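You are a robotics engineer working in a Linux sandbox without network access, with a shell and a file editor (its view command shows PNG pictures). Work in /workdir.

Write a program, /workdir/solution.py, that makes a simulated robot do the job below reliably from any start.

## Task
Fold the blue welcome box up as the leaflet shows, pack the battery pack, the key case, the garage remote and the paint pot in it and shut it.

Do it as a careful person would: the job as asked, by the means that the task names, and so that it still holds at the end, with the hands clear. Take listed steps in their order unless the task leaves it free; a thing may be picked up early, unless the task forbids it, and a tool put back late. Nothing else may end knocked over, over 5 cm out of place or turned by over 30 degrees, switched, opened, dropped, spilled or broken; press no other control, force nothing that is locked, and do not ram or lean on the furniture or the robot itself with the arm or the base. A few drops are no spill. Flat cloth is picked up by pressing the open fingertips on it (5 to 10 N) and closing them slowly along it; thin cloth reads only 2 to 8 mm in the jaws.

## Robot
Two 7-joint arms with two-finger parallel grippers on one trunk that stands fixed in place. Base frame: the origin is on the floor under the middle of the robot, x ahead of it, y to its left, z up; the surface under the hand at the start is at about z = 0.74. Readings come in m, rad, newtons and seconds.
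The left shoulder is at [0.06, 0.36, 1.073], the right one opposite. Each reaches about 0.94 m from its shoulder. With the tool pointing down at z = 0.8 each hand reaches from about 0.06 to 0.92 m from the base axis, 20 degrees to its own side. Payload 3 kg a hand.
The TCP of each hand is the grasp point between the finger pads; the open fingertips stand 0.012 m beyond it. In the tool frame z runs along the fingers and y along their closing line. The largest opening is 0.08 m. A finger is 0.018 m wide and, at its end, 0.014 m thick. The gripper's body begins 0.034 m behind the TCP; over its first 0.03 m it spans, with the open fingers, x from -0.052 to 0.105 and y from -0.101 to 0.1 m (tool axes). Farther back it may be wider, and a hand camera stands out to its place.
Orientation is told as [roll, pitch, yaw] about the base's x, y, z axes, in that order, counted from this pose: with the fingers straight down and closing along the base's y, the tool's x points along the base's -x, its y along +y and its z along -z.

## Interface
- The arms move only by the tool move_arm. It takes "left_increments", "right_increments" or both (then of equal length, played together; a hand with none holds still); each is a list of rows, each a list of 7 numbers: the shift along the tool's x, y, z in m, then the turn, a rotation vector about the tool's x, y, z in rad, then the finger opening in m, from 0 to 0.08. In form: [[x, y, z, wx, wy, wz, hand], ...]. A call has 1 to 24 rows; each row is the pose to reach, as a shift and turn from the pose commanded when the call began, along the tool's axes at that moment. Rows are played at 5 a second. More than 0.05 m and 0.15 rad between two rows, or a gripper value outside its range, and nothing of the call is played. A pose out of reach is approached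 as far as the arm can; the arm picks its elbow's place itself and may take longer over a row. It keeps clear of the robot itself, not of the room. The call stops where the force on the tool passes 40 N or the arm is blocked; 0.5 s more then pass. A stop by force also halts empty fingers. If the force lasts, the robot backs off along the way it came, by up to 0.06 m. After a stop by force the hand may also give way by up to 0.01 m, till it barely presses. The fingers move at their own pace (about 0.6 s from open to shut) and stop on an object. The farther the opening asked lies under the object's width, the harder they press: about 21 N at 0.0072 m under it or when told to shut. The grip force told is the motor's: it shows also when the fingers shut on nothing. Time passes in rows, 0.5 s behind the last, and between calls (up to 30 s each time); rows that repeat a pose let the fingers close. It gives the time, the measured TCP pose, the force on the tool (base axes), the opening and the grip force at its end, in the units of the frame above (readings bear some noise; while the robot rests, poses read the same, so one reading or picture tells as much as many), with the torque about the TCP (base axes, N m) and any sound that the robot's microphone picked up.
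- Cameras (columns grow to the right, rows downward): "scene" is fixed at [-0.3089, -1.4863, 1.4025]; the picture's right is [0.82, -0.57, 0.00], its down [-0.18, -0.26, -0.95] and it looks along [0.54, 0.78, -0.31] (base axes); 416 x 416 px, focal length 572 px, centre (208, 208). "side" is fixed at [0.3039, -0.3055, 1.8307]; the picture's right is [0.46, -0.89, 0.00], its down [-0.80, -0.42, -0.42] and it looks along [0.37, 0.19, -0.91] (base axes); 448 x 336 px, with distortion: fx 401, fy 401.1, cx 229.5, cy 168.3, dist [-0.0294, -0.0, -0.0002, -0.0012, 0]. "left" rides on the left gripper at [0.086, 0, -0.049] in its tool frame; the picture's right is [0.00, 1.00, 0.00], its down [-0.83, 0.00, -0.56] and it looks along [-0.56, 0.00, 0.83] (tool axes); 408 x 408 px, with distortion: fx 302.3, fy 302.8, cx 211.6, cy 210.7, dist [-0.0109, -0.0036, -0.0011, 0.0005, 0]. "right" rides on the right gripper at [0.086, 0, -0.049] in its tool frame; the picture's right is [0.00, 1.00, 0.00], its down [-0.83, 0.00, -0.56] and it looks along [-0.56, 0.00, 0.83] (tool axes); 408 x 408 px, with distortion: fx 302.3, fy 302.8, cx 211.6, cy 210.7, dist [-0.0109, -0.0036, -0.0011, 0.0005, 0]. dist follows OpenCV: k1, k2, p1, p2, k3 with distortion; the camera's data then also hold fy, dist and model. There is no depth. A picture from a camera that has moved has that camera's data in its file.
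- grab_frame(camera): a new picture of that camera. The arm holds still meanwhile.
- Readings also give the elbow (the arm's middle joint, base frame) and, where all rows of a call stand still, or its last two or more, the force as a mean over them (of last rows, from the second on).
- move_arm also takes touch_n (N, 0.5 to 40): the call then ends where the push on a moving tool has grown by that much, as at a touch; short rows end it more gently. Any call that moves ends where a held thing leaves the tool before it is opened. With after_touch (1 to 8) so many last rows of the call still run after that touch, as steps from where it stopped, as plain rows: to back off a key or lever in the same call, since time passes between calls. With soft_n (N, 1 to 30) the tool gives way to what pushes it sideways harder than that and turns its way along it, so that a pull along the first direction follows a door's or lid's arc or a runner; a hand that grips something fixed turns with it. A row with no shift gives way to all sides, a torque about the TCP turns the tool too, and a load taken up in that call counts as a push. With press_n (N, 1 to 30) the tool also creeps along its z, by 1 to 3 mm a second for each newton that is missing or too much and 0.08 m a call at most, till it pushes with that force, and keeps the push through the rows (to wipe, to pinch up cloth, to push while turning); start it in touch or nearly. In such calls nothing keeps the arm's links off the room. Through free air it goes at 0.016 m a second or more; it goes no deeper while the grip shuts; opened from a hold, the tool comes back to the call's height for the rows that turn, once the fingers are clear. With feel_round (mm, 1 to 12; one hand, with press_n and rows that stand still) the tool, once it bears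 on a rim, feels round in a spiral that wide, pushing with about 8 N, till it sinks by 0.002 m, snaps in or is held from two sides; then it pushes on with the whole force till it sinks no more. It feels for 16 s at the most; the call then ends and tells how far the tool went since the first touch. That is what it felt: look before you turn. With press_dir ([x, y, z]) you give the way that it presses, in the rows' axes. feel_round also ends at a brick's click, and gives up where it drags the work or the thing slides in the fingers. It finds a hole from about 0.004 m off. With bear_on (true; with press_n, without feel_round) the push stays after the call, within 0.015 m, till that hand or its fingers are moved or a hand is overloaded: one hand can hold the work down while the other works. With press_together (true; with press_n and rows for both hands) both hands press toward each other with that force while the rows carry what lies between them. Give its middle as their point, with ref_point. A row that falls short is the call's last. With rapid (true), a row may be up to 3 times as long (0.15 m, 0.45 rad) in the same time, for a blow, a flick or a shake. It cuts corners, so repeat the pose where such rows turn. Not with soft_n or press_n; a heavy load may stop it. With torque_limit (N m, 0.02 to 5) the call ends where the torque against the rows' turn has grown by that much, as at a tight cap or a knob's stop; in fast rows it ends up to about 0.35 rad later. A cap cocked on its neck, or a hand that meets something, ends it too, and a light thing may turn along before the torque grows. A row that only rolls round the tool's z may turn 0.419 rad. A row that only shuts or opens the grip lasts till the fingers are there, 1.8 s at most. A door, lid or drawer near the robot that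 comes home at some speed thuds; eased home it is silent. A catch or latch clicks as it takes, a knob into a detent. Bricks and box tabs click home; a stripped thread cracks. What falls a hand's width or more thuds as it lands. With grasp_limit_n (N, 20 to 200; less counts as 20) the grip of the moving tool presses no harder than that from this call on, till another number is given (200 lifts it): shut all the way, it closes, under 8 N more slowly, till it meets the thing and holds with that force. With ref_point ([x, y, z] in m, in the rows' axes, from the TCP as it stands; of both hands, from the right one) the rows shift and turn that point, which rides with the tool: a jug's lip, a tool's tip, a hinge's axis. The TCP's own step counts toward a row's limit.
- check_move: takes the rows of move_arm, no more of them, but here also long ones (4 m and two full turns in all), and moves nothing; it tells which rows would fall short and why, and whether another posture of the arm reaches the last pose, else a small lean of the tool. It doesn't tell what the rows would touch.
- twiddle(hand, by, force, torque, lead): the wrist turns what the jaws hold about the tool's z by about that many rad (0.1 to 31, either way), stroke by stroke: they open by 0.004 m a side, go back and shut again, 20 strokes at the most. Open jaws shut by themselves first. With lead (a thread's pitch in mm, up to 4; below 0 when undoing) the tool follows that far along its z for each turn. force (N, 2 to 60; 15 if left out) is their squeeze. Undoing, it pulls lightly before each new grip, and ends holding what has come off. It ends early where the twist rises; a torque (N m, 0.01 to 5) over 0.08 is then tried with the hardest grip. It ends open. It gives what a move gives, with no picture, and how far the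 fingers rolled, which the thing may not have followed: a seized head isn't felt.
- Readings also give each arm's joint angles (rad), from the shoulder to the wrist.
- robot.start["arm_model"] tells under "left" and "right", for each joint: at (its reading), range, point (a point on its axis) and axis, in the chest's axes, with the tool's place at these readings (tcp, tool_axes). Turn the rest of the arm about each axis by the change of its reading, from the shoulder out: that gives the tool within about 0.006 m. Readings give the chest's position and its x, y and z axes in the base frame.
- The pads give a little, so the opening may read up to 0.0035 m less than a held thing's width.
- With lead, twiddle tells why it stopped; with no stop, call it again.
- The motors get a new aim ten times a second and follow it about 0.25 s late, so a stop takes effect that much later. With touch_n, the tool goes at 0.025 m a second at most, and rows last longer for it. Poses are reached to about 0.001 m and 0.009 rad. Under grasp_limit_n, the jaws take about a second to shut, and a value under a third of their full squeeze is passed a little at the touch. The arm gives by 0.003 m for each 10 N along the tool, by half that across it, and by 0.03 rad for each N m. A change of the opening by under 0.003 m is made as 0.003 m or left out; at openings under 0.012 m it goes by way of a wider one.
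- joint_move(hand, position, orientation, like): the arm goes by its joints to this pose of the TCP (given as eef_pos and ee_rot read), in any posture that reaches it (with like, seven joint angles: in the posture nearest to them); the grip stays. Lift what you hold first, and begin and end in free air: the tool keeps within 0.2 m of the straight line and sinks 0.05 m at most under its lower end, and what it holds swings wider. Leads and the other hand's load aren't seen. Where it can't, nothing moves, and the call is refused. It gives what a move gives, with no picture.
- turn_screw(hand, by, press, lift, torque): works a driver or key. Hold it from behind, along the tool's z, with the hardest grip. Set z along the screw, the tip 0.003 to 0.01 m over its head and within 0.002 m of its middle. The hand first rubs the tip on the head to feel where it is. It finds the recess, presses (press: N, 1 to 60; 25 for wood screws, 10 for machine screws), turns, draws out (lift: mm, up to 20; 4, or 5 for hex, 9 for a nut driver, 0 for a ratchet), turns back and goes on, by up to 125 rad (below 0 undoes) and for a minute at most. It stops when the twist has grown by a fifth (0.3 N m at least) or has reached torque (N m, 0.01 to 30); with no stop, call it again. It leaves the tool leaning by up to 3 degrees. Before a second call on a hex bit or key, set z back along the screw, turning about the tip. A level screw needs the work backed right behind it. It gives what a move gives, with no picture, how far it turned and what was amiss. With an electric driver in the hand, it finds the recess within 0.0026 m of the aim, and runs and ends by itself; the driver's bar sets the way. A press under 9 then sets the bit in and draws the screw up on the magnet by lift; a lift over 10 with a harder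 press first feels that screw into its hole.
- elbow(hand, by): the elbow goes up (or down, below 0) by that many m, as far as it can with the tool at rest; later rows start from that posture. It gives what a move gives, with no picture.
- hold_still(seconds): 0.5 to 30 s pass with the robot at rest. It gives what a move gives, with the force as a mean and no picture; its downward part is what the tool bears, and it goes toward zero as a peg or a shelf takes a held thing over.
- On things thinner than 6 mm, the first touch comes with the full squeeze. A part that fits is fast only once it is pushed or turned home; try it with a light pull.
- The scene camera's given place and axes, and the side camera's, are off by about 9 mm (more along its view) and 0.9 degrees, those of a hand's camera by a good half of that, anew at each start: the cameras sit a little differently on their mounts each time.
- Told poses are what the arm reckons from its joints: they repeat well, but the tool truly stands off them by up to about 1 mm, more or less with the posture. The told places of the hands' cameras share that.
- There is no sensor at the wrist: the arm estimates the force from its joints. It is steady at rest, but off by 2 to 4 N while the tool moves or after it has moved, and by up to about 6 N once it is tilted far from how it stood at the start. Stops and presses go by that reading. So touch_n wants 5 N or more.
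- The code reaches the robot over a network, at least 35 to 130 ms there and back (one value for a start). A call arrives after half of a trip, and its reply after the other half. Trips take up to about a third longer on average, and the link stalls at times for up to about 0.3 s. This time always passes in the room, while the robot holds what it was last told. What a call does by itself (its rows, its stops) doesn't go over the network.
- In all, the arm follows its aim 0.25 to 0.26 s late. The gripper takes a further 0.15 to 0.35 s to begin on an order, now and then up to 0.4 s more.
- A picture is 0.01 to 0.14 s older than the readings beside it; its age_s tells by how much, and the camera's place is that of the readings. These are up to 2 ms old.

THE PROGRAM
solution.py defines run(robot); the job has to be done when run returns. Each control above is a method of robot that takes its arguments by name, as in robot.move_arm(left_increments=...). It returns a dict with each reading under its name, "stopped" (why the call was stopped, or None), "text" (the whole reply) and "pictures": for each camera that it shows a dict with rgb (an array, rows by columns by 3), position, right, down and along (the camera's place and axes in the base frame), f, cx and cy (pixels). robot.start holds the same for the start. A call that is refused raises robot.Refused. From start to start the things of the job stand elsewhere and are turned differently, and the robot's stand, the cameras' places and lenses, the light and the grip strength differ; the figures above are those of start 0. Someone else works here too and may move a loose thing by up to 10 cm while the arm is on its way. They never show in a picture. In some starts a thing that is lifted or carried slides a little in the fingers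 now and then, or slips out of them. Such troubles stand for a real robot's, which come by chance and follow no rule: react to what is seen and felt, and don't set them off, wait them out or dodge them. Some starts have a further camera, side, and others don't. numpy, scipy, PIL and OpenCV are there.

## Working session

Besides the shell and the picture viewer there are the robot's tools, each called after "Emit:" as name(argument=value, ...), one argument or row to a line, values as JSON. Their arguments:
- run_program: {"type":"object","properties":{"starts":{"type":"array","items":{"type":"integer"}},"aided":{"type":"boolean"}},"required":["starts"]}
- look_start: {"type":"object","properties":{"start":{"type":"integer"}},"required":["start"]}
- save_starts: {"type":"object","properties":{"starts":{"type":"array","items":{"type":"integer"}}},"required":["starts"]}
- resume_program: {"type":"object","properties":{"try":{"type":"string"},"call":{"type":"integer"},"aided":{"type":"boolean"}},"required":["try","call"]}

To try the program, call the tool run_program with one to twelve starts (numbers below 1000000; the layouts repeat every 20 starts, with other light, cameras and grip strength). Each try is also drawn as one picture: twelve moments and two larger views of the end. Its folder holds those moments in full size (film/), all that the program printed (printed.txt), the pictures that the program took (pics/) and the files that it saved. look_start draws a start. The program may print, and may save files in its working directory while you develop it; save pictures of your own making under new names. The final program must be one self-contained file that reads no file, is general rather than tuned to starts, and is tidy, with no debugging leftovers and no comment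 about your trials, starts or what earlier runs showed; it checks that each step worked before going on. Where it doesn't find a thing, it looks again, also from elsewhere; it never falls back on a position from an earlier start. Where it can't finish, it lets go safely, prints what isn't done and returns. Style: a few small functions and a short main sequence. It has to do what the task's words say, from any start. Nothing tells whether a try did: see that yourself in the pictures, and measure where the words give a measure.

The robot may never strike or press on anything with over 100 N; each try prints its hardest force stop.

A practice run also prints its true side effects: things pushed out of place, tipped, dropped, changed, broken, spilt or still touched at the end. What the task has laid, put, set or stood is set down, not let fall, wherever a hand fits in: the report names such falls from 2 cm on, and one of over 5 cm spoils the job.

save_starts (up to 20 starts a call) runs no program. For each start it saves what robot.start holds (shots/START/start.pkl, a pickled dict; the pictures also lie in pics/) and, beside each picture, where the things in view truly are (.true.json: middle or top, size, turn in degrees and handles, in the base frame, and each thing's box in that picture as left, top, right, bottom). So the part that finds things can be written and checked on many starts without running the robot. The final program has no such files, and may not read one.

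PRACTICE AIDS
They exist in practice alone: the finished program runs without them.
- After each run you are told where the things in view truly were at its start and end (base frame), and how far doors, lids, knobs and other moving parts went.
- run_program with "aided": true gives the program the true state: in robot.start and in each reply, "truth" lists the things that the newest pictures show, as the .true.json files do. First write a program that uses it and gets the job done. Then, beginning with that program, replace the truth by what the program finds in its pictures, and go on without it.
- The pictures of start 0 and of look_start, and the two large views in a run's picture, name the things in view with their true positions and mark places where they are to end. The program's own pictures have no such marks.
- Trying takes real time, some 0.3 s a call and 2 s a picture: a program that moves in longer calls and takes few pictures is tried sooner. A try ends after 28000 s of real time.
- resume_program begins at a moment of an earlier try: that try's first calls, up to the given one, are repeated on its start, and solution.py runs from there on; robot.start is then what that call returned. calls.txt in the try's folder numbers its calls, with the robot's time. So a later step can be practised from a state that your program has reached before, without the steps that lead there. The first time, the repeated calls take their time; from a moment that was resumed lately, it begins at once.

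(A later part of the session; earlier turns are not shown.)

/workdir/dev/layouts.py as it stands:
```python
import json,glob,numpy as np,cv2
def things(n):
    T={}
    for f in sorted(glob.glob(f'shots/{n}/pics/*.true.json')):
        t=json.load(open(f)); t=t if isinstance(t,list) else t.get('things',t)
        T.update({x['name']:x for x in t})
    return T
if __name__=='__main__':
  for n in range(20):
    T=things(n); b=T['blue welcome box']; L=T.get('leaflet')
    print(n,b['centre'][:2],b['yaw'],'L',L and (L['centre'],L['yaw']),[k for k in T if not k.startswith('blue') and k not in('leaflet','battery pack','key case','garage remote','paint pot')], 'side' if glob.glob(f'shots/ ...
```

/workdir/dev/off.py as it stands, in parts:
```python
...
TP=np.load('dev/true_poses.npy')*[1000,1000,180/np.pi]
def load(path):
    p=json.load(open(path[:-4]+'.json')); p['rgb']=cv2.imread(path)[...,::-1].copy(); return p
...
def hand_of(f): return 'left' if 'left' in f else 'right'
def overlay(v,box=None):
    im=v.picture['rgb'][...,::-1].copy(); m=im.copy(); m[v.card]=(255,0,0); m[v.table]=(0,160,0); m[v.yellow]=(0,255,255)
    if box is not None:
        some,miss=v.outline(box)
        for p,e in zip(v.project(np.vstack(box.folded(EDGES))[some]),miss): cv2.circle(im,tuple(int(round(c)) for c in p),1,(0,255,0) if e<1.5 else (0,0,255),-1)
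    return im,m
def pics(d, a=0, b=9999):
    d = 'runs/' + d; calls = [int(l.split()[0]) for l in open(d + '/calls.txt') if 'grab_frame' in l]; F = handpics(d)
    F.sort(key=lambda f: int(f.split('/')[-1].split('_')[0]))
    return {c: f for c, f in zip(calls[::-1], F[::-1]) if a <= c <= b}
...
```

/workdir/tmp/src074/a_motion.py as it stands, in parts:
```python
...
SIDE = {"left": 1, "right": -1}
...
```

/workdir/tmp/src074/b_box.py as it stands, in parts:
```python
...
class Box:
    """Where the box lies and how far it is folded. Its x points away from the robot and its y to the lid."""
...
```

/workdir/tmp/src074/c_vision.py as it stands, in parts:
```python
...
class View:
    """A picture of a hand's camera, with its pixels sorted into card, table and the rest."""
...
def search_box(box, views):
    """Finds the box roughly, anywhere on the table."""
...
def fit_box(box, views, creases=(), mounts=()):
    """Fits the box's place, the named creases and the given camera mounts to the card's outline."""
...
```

```bash
cd /workdir && cat src/h_main.py && cat src/d_job.py
```

```text
# ---------------------------------------------------------------- the job


def let_go(job):
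    """Sets down what is carried, opens what is pinched and lifts the hands clear."""
    arms = job.arms
    for hand in SIDE:
        (place, axes, gap), width = arms.aim[hand], arms.gap(hand)
        if gap == 0 and width > 25:
            with suppress(Failure):
                arms.move({hand: [(vec(*place[:2], GRIP_HEIGHT), axes, 0)]}, 5, touch_n=10)
        if width > gap + 1.2:
            with suppress(Failure):
                arms.move({hand: [(*arms.measured(hand), np.clip(width + 12, 46, 80))] * 3})
    for hands in (SIDE, ["left"], ["right"], ["left"]):
        with suppress(Failure):
            arms.lift(130, hands)


def take_stock(job):
    """Finds the things and the box anew: as it was, or with its lid sprung, or in another place."""
    views = job.overview()
    job.things = job.find(views)
    for searches in ([], [partial(search_angles, ["back wall", "lid"])], [search_box]):
        if job.fit(views, *searches):
            break
    loose = [name for name in (*WALLS, "lid", "flap", *EARS, *WINGS) if name not in job.box.locked]
    job.inspect({name: job.box.angles[name] for name in loose})


def attempt(job, title, step):
    """Tries a step up to four times and tells whether it worked."""
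    for earlier in range(4):
        try:
            if earlier:
                take_stock(job)
            step(job)
            return True
        except (Failure, job.robot.Refused) as failure:
            print(f"Could not {title}: {failure}.")
            let_go(job)
    return False


def steps(job):
    seat = "press the tabs home", seat_front  # each pinch of the front wall draws them out a little
    yield "find the blank", survey
    yield "make room", make_room
    first = handle(job)
    yield f"fold the {first}", partial(fold_ear, name=first)
    yield "slide the blank", partial(slide_blank, ear=first)
    for name in EARS:
        if name != first:
            yield f"fold the {name}", partial(fold_ear, name=name)
    yield "fold the walls", fold_walls
    yield "crease the wings", crack_wings
    yield seat
    yield "slide the box aside", partial(shift_box, away=True)
    yield "fold the flap", fold_flap
    for name in WINGS:
        yield f"fold the {name}", partial(fold_wing, name=name)
    yield "slide the box back", partial(shift_box, away=False)
    yield seat
    for name in THINGS:
        yield f"pack the {name}", partial(pack, name=name)
    yield "crease the back wall", crease_back
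    yield seat
    yield "shut the lid", shut_lid


def run(robot):
    job = Job(robot)
    ahead = steps(job)
    for title, step in ahead:
        if not attempt(job, title, step):
            print("Not done:", ", ".join([title, *dict(ahead)]))
            return
    print("The box is folded, packed and shut.")


# ---------------------------------------------------------------- hands and eyes together

FRONT, BACK = 90, -90  # the hands, by the end of the box they work at: the yaw that turns their camera outward


def pose(place, yaw, gap, lean=0, tilt=0):
    """At yaw 0 the fingers close along y. The wrist leans toward -y, and tilts away from the camera's side."""
    return vec(*place), rot(X, lean) @ rot(Z, yaw) @ rot(Y, tilt) @ DOWN, gap


class Job:
    """The robot and what it has found out. Poses are given in the box's frame."""

    def __init__(self, robot):
        self.robot, self.arms, self.box = robot, Arms(robot), Box()
        self.mounts = {hand: np.zeros(6) for hand in SIDE}  # how the cameras sit off their told places
        self.offsets = {hand: np.zeros(3) for hand in SIDE}  # where each hand feels the card, less where it is seen
        self.things, self.support, self.room, self.workplace = {}, None, None, None

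    def hand(self, end):
        return "right" if end * self.box.lid_side > 0 else "left"

    def in_base(self, end, place, axes, gap):
        box = self.box
        return box.to_base(place) + self.offsets[self.hand(end)], box.axes() @ axes * [1, box.lid_side, 1], gap

    def move(self, paths, step=40, **options):
        paths = {self.hand(end): [self.in_base(end, *p) for p in path] for end, path in paths.items()}
        self.arms.move(paths, step, **options)

    def hover(self, poses):
        self.arms.hover({self.hand(end): self.in_base(end, *p) for end, p in poses.items()})

    def make_way(self, hand):
        """Takes the other hand to its own side."""
        other = "left" if hand == "right" else "right"
        self.arms.lift()
        self.arms.hover({other: pose((450, 310 * SIDE[other], 200), 90 * SIDE[hand], 80)})

    def reach(self, poses, height=85):
        """Brings the hands to free places, from above."""
        self.arms.lift(height, map(self.hand, poses))
        self.hover({end: (vec(*place[:2], max(place[2], height)), *rest) for end, (place, *rest) in poses.items()})
        self.move({end: [p] for end, p in poses.items()}, 25)

    def give(self, end):
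        return self.arms.give(self.hand(end)) @ self.box.axes()

    def height(self, end):
        return self.arms.measured(self.hand(end))[0][2] - self.offsets[self.hand(end)][2]

    def bear(self, end, touch, force):
        """From the pose touch, pushes down with the force in N. The arm gives outward, so it aims a little inward."""
        hand, lack = self.hand(end), force
        place, axes, gap = self.in_base(end, *touch)
        way = vec(*(SHOULDER * (1, SIDE[hand]) - place[:2]) / 1300, -1)
        for stiffness in (ramp(from_shoulder(place), (340, 5), (450, 3)), 3.5, 3, 3):
            if lack > 2.5:
                place = place + lack / stiffness * way
                self.arms.move({hand: [(place, axes, gap)]}, 3.5)
                lack = force - self.arms.reply[hand + "_force"][2]

    def press(self, end, spot, force, gap=80, yaw=None, lean=0):
        """Holds the flat card down on the table."""
        level, yaw = CARD + HALF_WIDTH * abs(np.radians(lean)), end if yaw is None else yaw
        self.reach({end: pose((*spot, level + 5), yaw, gap, lean)})
        self.bear(end, pose((*spot, level), yaw, gap, lean), force)
        if self.give(end)[2] < force / 10 or not -2 < self.height(end) - level < 3:
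            raise Failure("the card does not lie flat under the fingers")
        self.offsets[self.hand(end)][2] += self.height(end) - level

    def look(self, hand):
        return View(self.robot.grab_frame(camera=hand)["pictures"][hand], self.mounts[hand])

    def find(self, views):
        return find_things(views, np.minimum(self.support, self.room) > -20)

    def overview(self, x=430):
        """Pictures of the whole table."""
        self.arms.lift()
        views = []
        for shift in (130, -130):
            self.arms.hover({hand: pose((x, 230 * side + shift, 440), 0, 80, tilt=10) for hand, side in SIDE.items()})
            views += [self.look(hand) for hand in SIDE]
        return views

    def close_view(self, ends=(FRONT, BACK), yaw=None):
        stands = {FRONT: (0, -170), BACK: (0, 340)} if yaw is None else {FRONT: (-30, -90), BACK: (-30, 250)}
        self.reach({end: pose((*stands[end], 170), end if yaw is None else yaw, 80) for end in ends})
        for end in ends:
            self.arms.settle(self.hand(end), 0.6)
        return [self.look(self.hand(end)) for end in ends]

    def fit(self, views, *searches):
        """Fits the box to the pictures, after the given searches. Where it does not fit, nothing is learnt."""
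        box = deepcopy(self.box)
        for search in searches:
            search(box, views)
        bent = [name for name, angle in box.angles.items() if angle != 0 and name not in box.locked]
        hits = np.concatenate(fit_box(box, views, bent))
        if hits.sum() > max(40, 0.6 * len(hits)):
            self.box = box
        return self.box is box

    def inspect(self, expected=(), ends=(FRONT, BACK)):
        """Looks where the box is now, and how far the creases stand that are expected at new angles."""
        self.box.angles.update(expected)
        if not self.fit(self.close_view(ends), *[partial(search_angles, [name]) for name in expected]):
            raise Failure("the box does not look as it should")
```

```bash
cd /workdir && cat src/e_place.py && cat dev/off.py && ls runs/074_start50 runs/074_start50/pics && cat runs/074_start50/printed.txt
```

```text
# ---------------------------------------------------------------- carrying things

GRIP_HEIGHT, CARRY_HEIGHT = 6, 75
SPOTS = dict(zip(THINGS, [(-31, 43), (35, -36), (40, 43), (-36, -36)]))  # in the box
HAND_OUTLINE = rim([(40, 101), (52, 0), (40, -101), (-40, -101), (-105, -30), (-105, 30), (-40, 101)], 30)
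WRIST_STRAIN = (-160, 40), (-135, 0.6), (-40, 0), (95, 0.8), (135, 5), (160, 40)  # by the hand's twist


class Grip(namedtuple("Grip", "hand yaw tilt width opening")):
    def at(self, place, gap=0):
        return pose(place, self.yaw, gap, tilt=self.tilt)


def look_around(job, wanted=THINGS):
    """Finds the wanted things, from further stands if need be."""
    job.things = {}
    for x in (430, 560, 340):
        job.things = {**job.find(job.overview(x)), **job.things}
        if all(name in job.things for name in wanted):
            return
    raise Failure("not found: " + ", ".join(name for name in wanted if name not in job.things))


def footprint(job, name):
    (middle, turn), (length, width, _) = job.things[name], THINGS[name]
    return rim(symmetric((length / 2, -width / 2), (length / 2, width / 2)), 5) @ rot(Z, turn).T + vec(*middle, 0)


def obstacles(job, name):
    """Points of the raised card and of the other things."""
    card = np.vstack(job.box.folded(EDGES))
    return np.vstack([card[card[:, 2] > 8], Z, *[footprint(job, other) for other in job.things if other != name]])


def choose_grip(job, name):
    """A grip that the arm can reach and that keeps off the leaflet, the box and the other things."""
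    (middle, turn), (length, width, _) = job.things[name], THINGS[name]
    hand, middle, others = "left" if middle[1] > 0 else "right", vec(*middle, 0), obstacles(job, name)
    grips, thickness = [], ramp(others[:, 2], (10, THICKNESS), (50, 25))
    for offset, tilt in product(range(0, 360, 90 if length > width else 15), (0, 12, 24)):
        yaw, span = turn + offset, length if offset % 180 else width
        axes = rot(Z, yaw)
        beside, beyond, _ = np.abs((others - middle) @ axes).T
        play = np.maximum(beside - HALF_WIDTH, beyond - span / 2 - thickness).min()
        room = on_map(job.room, HAND_OUTLINE @ axes.T + middle).min() + 12
        stretch = from_shoulder(middle + 219 * axes @ rot(Y, tilt) @ Z) - 310
        merit = min(play, 14) + min(room, 0) + min(stretch, 0) - (span - width) / 8 - tilt / 4
        merit -= ramp(SIDE[hand] * twist(hand, axes @ DOWN), *WRIST_STRAIN)
        grips.append((merit, Grip(hand, yaw, tilt, span, np.clip(span + 2 * play - 6, span + 6, 80))))
    return max(grips)[1]


def bare_share(job, name, hand):
    """How much of the place where the thing was last seen now looks like table or card."""
    view, middle = job.look(hand), vec(*job.things[name].middle, 0)
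    points = middle + 0.85 * (footprint(job, name) - middle) + 9 * Z
    return lookup(np.float32(view.table | view.card), view.project(points)).mean()


def approach(job, name):
    """Brings the open fingers just above a thing, and follows it if it is moved meanwhile."""
    arms = job.arms
    for sheen in (0.25, 0.7, 0.85, 0.85, 0.9):  # a thing's top can shine like the table
        expected, grip = job.things[name], choose_grip(job, name)
        job.make_way(grip.hand)
        arms.hover({grip.hand: grip.at((*expected.middle, 170), 80)})
        arms.settle(grip.hand, 0)
        job.things.update(job.find([job.look(grip.hand)]))
        thing, new = job.things[name], choose_grip(job, name)
        if np.linalg.norm(thing.middle - expected.middle) < 20 and new.hand == grip.hand:
            arms.hover({new.hand: new.at((*thing.middle, CARRY_HEIGHT), new.opening)})
            arms.move({new.hand: [new.at((*thing.middle, 32), new.opening)]}, 25)
            if bare_share(job, name, new.hand) < sheen:
                return new
            if thing is expected:
                break
    raise Failure(f"the {name} is no longer where it was")


def lower(job, grip, place, gap):
    """Goes down to the place, or until something is touched."""
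    with suppress(Failure):
        job.arms.move({grip.hand: [grip.at(place + job.offsets[grip.hand] * Z, gap)]}, 3, touch_n=10)


def check_hold(job, name, grip):
    if abs(job.arms.gap(grip.hand) - grip.width) > 6:
        raise Failure(f"the {name} is not between the fingers")


def pick_up(job, name):
    arms, grip = job.arms, approach(job, name)
    middle = job.things[name].middle
    on_card = on_map(drawn(job.box.folded()), middle[None])[0]
    lower(job, grip, (*middle, GRIP_HEIGHT + CARD * on_card), grip.opening)
    arms.grip(grip.hand, 0)
    grip = grip._replace(width=min(THINGS[name], key=lambda size: abs(size - 1 - arms.gap(grip.hand))))
    check_hold(job, name, grip)
    arms.move({grip.hand: [grip.at((*middle, CARRY_HEIGHT))]}, 25)
    return grip


def lay_flat(job, name, grip, spot):
    """Takes a thing that stands on its edge by the top and leans it over. Tells where it then lies."""
    _, height, width = THINGS[name]
    edge = spot + width / 2 * X

    def leant(angle, gap, back=0):
        place, axes, _ = grip.at((-width / 2, 0, height - 11 + back))
        return edge + rot(Y, angle) @ place, rot(Y, angle) @ axes, gap

    for path in ([leant(0, width + 7)], [leant(0, 0)], [leant(0, 0, 2), leant(31, 0, 2)],
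                 [leant(31, width + 10, 2)], [leant(31, width + 10, 25), leant(0, width + 10, 40)]):
        job.arms.move({grip.hand: path}, 6)
    return edge + height / 2 * X


def set_down(job, name, grip, spot, turn):
    """Carries the held thing to the spot, with its gripped width at the angle turn, and lets it go there."""
    arms, hand, grip = job.arms, grip.hand, grip._replace(yaw=turn - 90 * SIDE[grip.hand])
    arms.hover({hand: grip.at((*spot[:2], CARRY_HEIGHT))})
    check_hold(job, name, grip)
    lower(job, grip, spot + GRIP_HEIGHT * Z, 0)
    check_hold(job, name, grip)
    if arms.measured(hand)[0][2] > spot[2] + GRIP_HEIGHT + 10:
        raise Failure(f"the {name} has not come down in its place")
    arms.grip(hand, grip.width + 7)
    if grip.width < THINGS[name][1]:
        spot = lay_flat(job, name, grip, spot)
    arms.move({hand: [grip.at((*spot[:2], 85), grip.width + 7)]})
    job.things[name] = Thing(spot[:2], turn + 90 * (grip.width <= THINGS[name][1]))
    if bare_share(job, name, hand) > 0.8:
        raise Failure(f"the {name} is not to be seen where it was set down")


def park(job, name, grip, zone):
    """Sets the held thing down on the nearest free place outside the zone."""
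    middle, space = job.things[name].middle, 140 if grip.width < THINGS[name][1] else 75
    others = drawn([footprint(job, other) for other in job.things if other != name])
    margins = [job.support - 60, job.room - 35 - space,
               CELL * distance_to(others) - space, CELL * distance_to(zone) + 15 - space,
               150 - np.abs(from_shoulder(MAP) - 530), MAP[..., 1] * SIDE[grip.hand]]
    cost = np.linalg.norm(MAP - middle, axis=-1) + (np.minimum(margins, 0) ** 2).sum(axis=0)
    set_down(job, name, grip, vec(*MAP.reshape(-1, 2)[cost.argmin()], 0), 0)


def pack(job, name):
    """Only an upright grip across a thing's width fits into the box. In any other, the thing is set down anew."""
    if name not in job.things:
        look_around(job, [name])
    job.inspect()
    for _ in range(3):
        grip = pick_up(job, name)
        if grip.tilt == 0 and grip.width == THINGS[name][1]:
            return set_down(job, name, grip, job.box.to_base(vec(*SPOTS[name], CARD)), job.box.place[2])
        park(job, name, grip, drawn([job.box.to_base(WORK_AREA)]))
    raise Failure(f"the {name} cannot be gripped squarely")


# ---------------------------------------------------------------- getting ready

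WORK_AREA = at_height(symmetric((45, -275), (165, -180), (165, 330), (75, 400)), 0)
TRAY_AREA = at_height(symmetric((30, -135), (110, -110), (165, 330)), 0)


def survey(job):
    """Finds the blank, the table and the things; the blank's outline also tells how the cameras sit."""
    views, mounts = job.overview(), list(job.mounts.values())
    search_box(job.box, views)
    if np.concatenate(fit_box(job.box, views, mounts=mounts)).sum() < 300:
        raise Failure("the blank is not to be seen")
    close = job.close_view(yaw=0) + job.close_view()
    if any(hits.sum() < 0.6 * len(hits) for hits in fit_box(job.box, views + close, mounts=mounts)):
        raise Failure("the pictures of the blank do not agree")
    job.support, job.room = map_table(job.box, views)
    job.things = job.find(views)


def aside(box):
    """The box slid lengthwise until its lid lies before the robot, where both arms can work on it side by side."""
    return box.moved(vec(*box.to_base((-200 - box.place[1] * box.lid_side) * Y)[:2], box.place[2]))


def discomfort(job, box):
    """How much a place for the blank lacks in reach, in support, and in room for the hands and the elbows."""
    def at(*points, box=box):
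        return box.to_base(at_height(points, 0))

    hands = np.vstack([at((210, -200), (215, -100), (215, 0), (215, 100), (210, 200), (150, 340)),
                       at((150, -100), (150, 100), (232, 265), (232, 335), box=aside(box))])
    elbows = on_map(job.room, at((-100, 600), (-100, -640)))
    edges = on_map(job.support, at((-140, -160), (-140, 320)))
    stretch = from_shoulder(np.vstack([at((-116, -165), (-101, 245), (0, 385)), at((0, -93), box=aside(box))])) - 340
    lack = np.minimum(np.r_[on_map(job.room, hands).min(), elbows / 3, edges / 4, stretch / 4], 0)
    return lack @ lack + np.abs(box.place - (520, -50 * box.lid_side, 0)) @ (0.4, 0.2, 2)


def work_areas(box):
    return [box.to_base(WORK_AREA), aside(box).to_base(TRAY_AREA)]


def choose_workplace(job):
    def cost(box):
        zone = grown(drawn(work_areas(box)), 9)
        return discomfort(job, box) + 20 * sum(on_map(zone, footprint(job, name)).any() for name in job.things)

    places = product(range(390, 600, 10), range(-140, 141, 20), range(-12, 13, 3))
    boxes = sorted((job.box.moved(vec(*place)) for place in places), key=partial(discomfort, job))
    return min(boxes[:150], key=cost).place


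def make_room(job):
    """Chooses where to fold, and moves the things that lie there or on the way."""
    if len(job.things) < len(THINGS):
        look_around(job)
    job.workplace = choose_workplace(job)
    box, there = job.box, job.box.moved(job.workplace)
    swept = [panel for place in np.linspace(box.place, there.place, 12) for panel in box.moved(place).folded()]
    finger = vec(-124, 165 * PANELS[handle(job)][2][1], 0) + rim(symmetric((30, -20), (30, 20)), np.inf)
    zone = drawn([*swept, box.to_base(finger), *work_areas(there)])
    for name in THINGS:
        if CELL * on_map(distance_to(zone), footprint(job, name)).min() < 8:
            park(job, name, pick_up(job, name), zone)
    job.inspect()


def handle(job):
    """The ear by which the blank is slid: away from the leaflet, well on the table and within reach."""
    ears = job.box.to_base(vec((-116, -150, 0), (-132, 145, 0)))
    margins = np.min([on_map(job.support, ears), from_shoulder(ears) - 305, (40, 39)], axis=0)
    return ("near front ear", "near back ear")[margins.argmax()]


def slide(job, end, grip, goal):
    """Pinches upright card and slides the box to the goal by it."""
    box, path = job.box, []
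    job.make_way(job.hand(end))
    job.reach({end: pose(grip, 0, 46)})
    job.move({end: [pose(grip, 0, 0)]})
    for box.place in np.linspace(box.place, goal, 12):
        path.append(job.in_base(end, *pose(grip, 0, 0)))
    job.arms.move({job.hand(end): path}, 12)
    job.move({end: [pose(grip, 0, 40)]})
    job.inspect()
    if (np.abs(job.box.place - goal) > (8, 12, 2.5)).any():
        raise Failure("the box did not follow the hand")


def slide_blank(job, ear):
    slide(job, FRONT if "front" in ear else BACK, (-116, PANELS[ear][1][1], 25), job.workplace)
import sys,glob,json,time; sys.path.insert(0,'dev')
exec(''.join(open(f).read() for f in sorted(glob.glob('src/*.py'))))
from layouts import things
np.set_printoptions(suppress=True,precision=2,linewidth=200)
TP=np.load('dev/true_poses.npy')*[1000,1000,180/np.pi]
def load(path):
    p=json.load(open(path[:-4]+'.json')); p['rgb']=cv2.imread(path)[...,::-1].copy(); return p
def handpics(d): return [f for f in sorted(glob.glob(d+'/pics/*.png')) if ('left' in f or 'right' in f) and '/000_' not in f]
def hand_of(f): return 'left' if 'left' in f else 'right'
def overlay(v,box=None):
    im=v.picture['rgb'][...,::-1].copy(); m=im.copy(); m[v.card]=(255,0,0); m[v.table]=(0,160,0); m[v.yellow]=(0,255,255)
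    if box is not None:
        some,miss=v.outline(box)
        for p,e in zip(v.project(np.vstack(box.folded(EDGES))[some]),miss): cv2.circle(im,tuple(int(round(c)) for c in p),1,(0,255,0) if e<1.5 else (0,0,255),-1)
    return im,m
def pics(d, a=0, b=9999):
    d = 'runs/' + d; calls = [int(l.split()[0]) for l in open(d + '/calls.txt') if 'grab_frame' in l]; F = handpics(d)
    F.sort(key=lambda f: int(f.split('/')[-1].split('_')[0]))
    return {c: f for c, f in zip(calls[::-1], F[::-1]) if a <= c <= b}
def show(F, scale=.6):
    ims = []
    for f in F:
        v = View(load(f), np.zeros(6)); print(f[5:], {k: (a.round(), round(b)) for k, (a, b) in find_things([v], MAP[..., 0] > 0).items()}); ims.append(np.vstack(overlay(v)))
    cv2.imwrite('tmp/v.png', cv2.resize(np.hstack(ims), None, fx=scale, fy=scale, interpolation=cv2.INTER_AREA))
runs/074_start50:
calls.txt
film
film.png
pics
printed.txt
solution.py

runs/074_start50/pics:
000_left.json
000_left.png
000_right.json
000_right.png
000_scene.json
000_scene.png
000_side.json
000_side.png
002_left.json
002_left.png
003_right.json
003_right.png
005_left.json
005_left.png
006_right.json
006_right.png
012_left.json
012_left.png
013_right.json
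013_right.png
019_left.json
019_left.png
020_right.json
020_right.png
023_left.json
023_left.png
024_right.json
024_right.png
026_left.json
026_left.png
027_right.json
027_right.png
Could not find the blank: the pictures of the blank do not agree.
Traceback (most recent call last):
  File "solution.py", line 1273, in run
    if not attempt(job, title, step):
           ~~~~~~~^^^^^^^^^^^^^^^^^^
  File "solution.py", line 1234, in attempt
    take_stock(job)
    ~~~~~~~~~~^^^^^
  File "solution.py", line 1221, in take_stock
    job.things = job.find(views)
                 ~~~~~~~~^^^^^^^
  File "solution.py", line 578, in find
    return find_things(views, np.minimum(self.support, self.room) > -20)
                              ~~~~~~~~~~^^^^^^^^^^^^^^^^^^^^^^^^^
TypeError: '<=' not supported between instances of 'NoneType' and 'NoneType'
```

```bash
cd /workdir && cat src/c_vision.py
```

```text
# ---------------------------------------------------------------- seeing

CELL = 2.0  # of maps of the table
MAP_ORIGIN = vec(0, -900)
MAP = MAP_ORIGIN + CELL * np.stack(np.meshgrid(np.arange(550), np.arange(900)), axis=-1)
WOOD = -0.35, 0.17, 150  # how cool, red and bright the table usually looks
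LEVEL = 11  # at which the outlines of things are mapped
THINGS = {  # length, width, height
    "battery pack": (60, 53, 17),
    "key case": (70, 45, 18),
    "garage remote": (66, 34, 16),
    "paint pot": (42, 42, 20),
}
Thing = namedtuple("Thing", "middle turn")  # turn: the direction of the long side


def at_height(points, z):
    return np.insert(np.asarray(points, float), 2, z, axis=-1)


def grown(mask, size):
    return cv2.dilate(mask.astype(np.uint8), np.ones((size, size))) > 0


def distance_to(mask):
    return np.clip(cv2.distanceTransform((~mask).astype(np.uint8), cv2.DIST_L2, 0) - 0.5, 0, 999)


def lookup(image, pixels):
    return map_coordinates(image, np.moveaxis(pixels, -1, 0)[::-1], order=1, mode="nearest")


def on_map(chart, points):
    return lookup(np.float32(chart), (points[..., :2] - MAP_ORIGIN) / CELL)


def drawn(shapes, size=MAP.shape[:2], origin=MAP_ORIGIN):
    """A map of the convex hulls of the given sets of points."""
    image = np.zeros(size, np.uint8)
    for points in shapes:
        cv2.fillConvexPoly(image, cv2.convexHull(np.int32((points[:, :2] - origin) / CELL * 16)), 1, shift=4)
    return image > 0


class View:
    """A picture of a hand's camera, with its pixels sorted into card, table and the rest."""

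    def __init__(self, picture, mount):
        self.picture, self.mount = picture, mount
        red, green, blue = cv2.split(cv2.GaussianBlur(np.float32(picture["rgb"]), (0, 0), 0.7) + 6)
        cool, redness = np.log(blue / np.sqrt(red * green)), np.log(red / green)
        woody = (cool > -0.6) & (cool < -0.2) & (green > 60)
        tone, tint, light = np.median([cool[woody], redness[woody], green[woody]], axis=1) if woody.any() else WOOD
        shade, self.redness = np.log(green / light), redness - tint
        hue = cool - tone - 0.3 * np.minimum(shade, 0)  # wood looks warmer in shadow
        self.yellow = hue + 2 * np.maximum(self.redness, -0.1) < ramp(shade, (-0.15, -0.5), (0.1, -0.17))
        self.white, self.dark = (hue > 0.27) & (shade > 0), shade < -0.6
        warm = hue < ramp(green, (225, 0.15), (260, 0.25)) - 0.1 * np.minimum(shade, 0)
        self.wood = warm & ~self.yellow & (self.redness < 0.45)
        self.card = (blue > red) & grown((cool > tone + 0.75) & (redness < -0.3), 5)
        self.table = ~self.card & (self.wood | grown(self.wood, 5) & grown(self.card, 7))
        self.off_edge = distance_to(self.card) - distance_to(~self.card)

    def camera(self):
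        axes = np.array([self.picture[key] for key in ("right", "down", "along")]).T
        place = 1000 * np.array(self.picture["position"]) - TABLE * Z + axes @ self.mount[:3]
        return place, axes @ rot(self.mount[3:], 1)

    def project(self, points):
        (place, axes), data = self.camera(), self.picture
        x, y, z = np.moveaxis((points - place) @ axes, -1, 0)
        x, y = np.clip([x, y] / np.maximum(z, 1), -1, 1)
        k1, k2, p1, p2, k3 = data.get("dist", np.zeros(5))
        r2 = x * x + y * y
        scale = 1 + r2 * (k1 + r2 * (k2 + r2 * k3)) + 2 * p1 * y + 2 * p2 * x
        return np.stack([data["cx"] + data["f"] * (x * scale + p2 * r2),
                         data["cy"] + data.get("fy", data["f"]) * (y * scale + p1 * r2)], axis=-1)

    def mapped(self, image, z=0, grid=MAP):
        """The image as it would look from straight above if all in it lay at height z."""
        return cv2.remap(np.float32(image), np.float32(self.project(at_height(grid, z))), None, cv2.INTER_LINEAR)

    def votes(self):
        return self.mapped(1.0 * self.card - self.table)

    def shadows(self, box, points=CORNERS):
        """The places on the table that the points of each panel hide."""
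        eye = self.camera()[0]
        return [(eye + (p - eye) * eye[2] / np.maximum(eye[2] - p[:, 2:], 10))[:, :2] for p in box.folded(points, eye)]

    def edges(self, box):
        return self.project(np.vstack(box.folded(EDGES, self.camera()[0])))

    def outline(self, box):
        """Which edge points should show against the table, and by how many pixels they miss."""
        pixels, flat = self.edges(box), np.vstack(self.shadows(box, EDGES))
        known = np.pad((self.card | self.table)[2:-2, 2:-2], 2)
        shown = lookup(distance_to(~known), pixels) > 2
        for shadow in self.shadows(box):
            shown &= (at_height(flat, 1) @ ConvexHull(shadow, qhull_options="QJ").equations.T).max(axis=1) > -0.1
        beside = grown(~grown(drawn(self.shadows(box)), 3), 7)
        shown &= on_map(beside, flat) > 0
        return np.flatnonzero(shown), np.abs(lookup(self.off_edge, pixels[shown]))


def search_box(box, views):
    """Finds the box roughly, anywhere on the table."""
    votes = np.pad(np.clip(sum(view.votes() for view in views), -1, 1)[::2, ::2], 100)
    matches = []
    for yaw in range(0, 360, 3):
        shape = drawn(box.moved(vec(0, 0, yaw)).folded(), (402, 402), vec(-400, -400))[::2, ::2]
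        template = np.float32(2.0 * shape - grown(shape, 15))
        _, score, _, cell = cv2.minMaxLoc(cv2.matchTemplate(votes, template, cv2.TM_CCORR))
        matches.append((score, *(MAP_ORIGIN + 2 * CELL * np.array(cell)), yaw))
    _, x, y, yaw = max(matches)
    box.place = vec(x, y, (yaw + 90) % 180 - 90)
    box.lid_side *= -1 if 90 <= yaw < 270 else 1


def search_angles(names, box, views):
    """Sets the named creases roughly as the pictures show them, or else as they were expected."""
    expected, votes = vec(*map(box.angles.get, names)), [view.votes() for view in views]

    def score(angles):
        box.angles.update(zip(names, angles))
        agreement = sum(vote[drawn(view.shadows(box))].sum() for view, vote in zip(views, votes))
        return agreement - 0.5 * np.abs(angles - expected).sum()

    box.angles.update(zip(names, max(product(np.arange(0.0, 111, 5), repeat=len(names)), key=score)))


def fit_box(box, views, creases=(), mounts=()):
    """Fits the box's place, the named creases and the given camera mounts to the card's outline."""
    prior = np.r_[box.place, [box.angles[name] for name in creases], np.zeros(6 * len(mounts))]
    spread = np.r_[50, 50, 20, [3] * len(creases), [5, 5, 5, 0.4, 0.4, 0.4] * len(mounts)]
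    values = np.concatenate([prior[:3 + len(creases)], *mounts])

    def misses(values, chosen):
        box.place = values[:3].copy()
        box.angles.update(zip(creases, values[3:]))
        for mount, new in zip(mounts, values[3 + len(creases):].reshape(-1, 6)):
            mount[:] = new
        off = [lookup(view.off_edge, view.edges(box)[some]) for view, some in zip(views, chosen)]
        return np.concatenate([*off, (values - prior) / spread])

    for gate in (25, 12, 5, 2.5, 2):
        chosen = [some[miss < gate] for some, miss in (view.outline(box) for view in views)]
        values = least_squares(misses, values, loss="soft_l1", f_scale=gate / 3, max_nfev=12, args=[chosen]).x
        misses(values, chosen)
    return [view.outline(box)[1] < 1.5 for view in views]


def blobs(image):
    """The patches of a thing's size in a map of 1 mm cells, each with the rectangle round it."""
    solid = np.uint8(grown(~grown(~grown(image > 0.5, 5), 11), 7))
    for contour in cv2.findContours(solid, cv2.RETR_LIST, cv2.CHAIN_APPROX_SIMPLE)[0]:
        area, (middle, sides, turn) = -cv2.contourArea(contour, oriented=True), cv2.minAreaRect(contour)
        if max(800, 0.68 * np.prod(sides)) < area < 6000:
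            yield cv2.fillPoly(np.zeros_like(solid), [contour], 1) > 0, middle, np.array(sides), turn


def name_of(yellow, white, redness, sides):
    if yellow.mean() > 0.4:
        return "battery pack"
    if white.mean() > 0.1 and np.percentile(redness, 98) > 0.1:
        return "garage remote"
    if max(sides) < 56:
        return "paint pot" if white.mean() > 0.2 else "key case"
    return "garage remote" if white.mean() > ramp(min(sides), (28, 0.45), (32, 0.8)) else "key case"


def stances(eye, colours, middle, sides, turn):
    """Takes an outline for a thing that lies flat or stands on its edge, and tells the misfit of each."""
    def base(height):
        bottom, top = (outline * (eye[2] - z) / (eye[2] - LEVEL) for z in (2, height - 1))
        low, high = np.maximum(bottom, top)[0], np.minimum(bottom, top)[1]
        return high - low, eye[:2] + axes @ (low + high) / 2

    axes = rot(Z, turn)[:2, :2]
    outline = (middle - eye[:2]) @ axes + np.outer((-0.5, 0.5), sides)
    name = name_of(*colours, base(18)[0])
    length, width, height = THINGS[name]
    for across, up, rarity in ((width, height, 0), (height, width, 5)):
        size, place = base(up)
        yield rarity + np.abs(np.sort(size) - (across, length)).max(), name, Thing(place, turn + 90 * size.argmax())


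def sightings(view):
    """Things stand out from table and card as a whole; where they touch something, by their own colour."""
    eye, rest = view.camera()[0], ~view.wood & ~view.card
    grid = eye[:2] + np.stack(np.meshgrid(*2 * [np.arange(-550, 550)]), axis=-1)
    layers = np.dstack([view.redness, rest, ~view.card, view.yellow, rest & view.white, rest & view.dark, rest | True])
    redness, rest, no_card, yellow, white, dark, shown = np.moveaxis(view.mapped(layers, LEVEL, grid), -1, 0)
    for image, doubt in ((rest, 0), (no_card, 0), (yellow, 0), (white, 6), (dark, 6)):
        for blob, cell, sides, turn in blobs(image + 1 - shown):
            middle, colours = grid[0, 0] + cell, (yellow[blob], white[blob], redness[blob])
            slant = np.linalg.norm(middle - eye[:2]) / eye[2]
            for misfit, name, thing in stances(eye, colours, middle, sides, turn):
                if misfit < 12 and rest[grown(blob, 15) & ~blob].mean() < 0.35:
                    yield doubt + misfit + 10 * slant, name, thing


def find_things(views, ground):
    """The surest sighting of each thing on the mapped ground, by its name."""
    things = {}
    for _, name, thing in sorted((seen for view in views for seen in sightings(view)), key=lambda seen: seen[0]):
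        apart = all(np.linalg.norm(thing.middle - other.middle) > 25 for other in things.values())
        if apart and on_map(ground, thing.middle[None]):
            things.setdefault(name, thing)
    return things


def largest(mask):
    labels = cv2.connectedComponents(np.uint8(mask))[1]
    return mask & (labels == np.bincount(labels[mask], minlength=1).argmax())


def map_table(box, views):
    """Two maps: how far a place is inside the table's edge, and how far from the leaflet and the walls."""
    wood, blank = sum(view.mapped(view.table) for view in views) > 0.5, grown(drawn(box.folded()), 9)
    patch = wood & largest(grown(~grown(~wood, 9), 9) | blank)
    if patch.sum() < 10000:
        raise Failure("the table is not to be seen")
    top = drawn([MAP[patch]])
    leaflet = np.maximum.accumulate(largest(~grown(~top, 15) & ~grown(wood | blank, 5)), axis=1)
    free = np.maximum.accumulate(grown(top, 25)[:, ::-1], axis=1)[:, ::-1] & ~grown(leaflet, 5)
    return [CELL * (distance_to(~mask) - distance_to(mask)) for mask in (top, free)]
```

```bash
cd /workdir && cat > tmp/t50.py <<'E'
exec(open('dev/off.py').read())
F=list(pics('074_start50').values())[::-1][:8]
print(F)
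mounts={h:np.zeros(6) for h in SIDE}
V=[View(load(f),mounts[hand_of(f)]) for f in F]
box=Box(); search_box(box,V[:4]); print(box.place,box.lid_side,TP[10])
H=fit_box(box,V[:4],mounts=list(mounts.values())); print([(h.sum(),len(h)) for h in H],box.place)
H=fit_box(box,V,mounts=list(mounts.values())); print([(h.sum(),len(h)) for h in H],box.place,mounts)
ims=[np.vstack(overlay(v,box)) for v in V]
cv2.imwrite('tmp/v.png',cv2.resize(np.vstack([np.hstack(ims[:4]),np.hstack(ims[4:])]),None,fx=.7,fy=.7,interpolation=cv2.INTER_AREA))
E
python tmp/t50.py
```

```text
['runs/074_start50/pics/002_left.png', 'runs/074_start50/pics/003_right.png', 'runs/074_start50/pics/005_left.png', 'runs/074_start50/pics/006_right.png', 'runs/074_start50/pics/012_left.png', 'runs/074_start50/pics/013_right.png', 'runs/074_start50/pics/019_left.png', 'runs/074_start50/pics/020_right.png']
[448. 128.  -3.] -1 [449.11 131.82 176.15]
[(np.int64(2), 21), (np.int64(253), 254), (np.int64(11), 35), (np.int64(136), 137)] [457.09 128.41  -3.89]
[(np.int64(2), 6), (np.int64(253), 254), (np.int64(9), 9), (np.int64(137), 137), (np.int64(6), 8), (np.int64(137), 139), (np.int64(54), 55), (np.int64(240), 243)] [449.58 131.44  -3.94] {'left': array([-2.59, -1.24, -1.59,  0.23,  0.73,  0.68]), 'right': array([-0.2 , -1.14, -4.33, -0.36,  0.44,  0.05])}
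```

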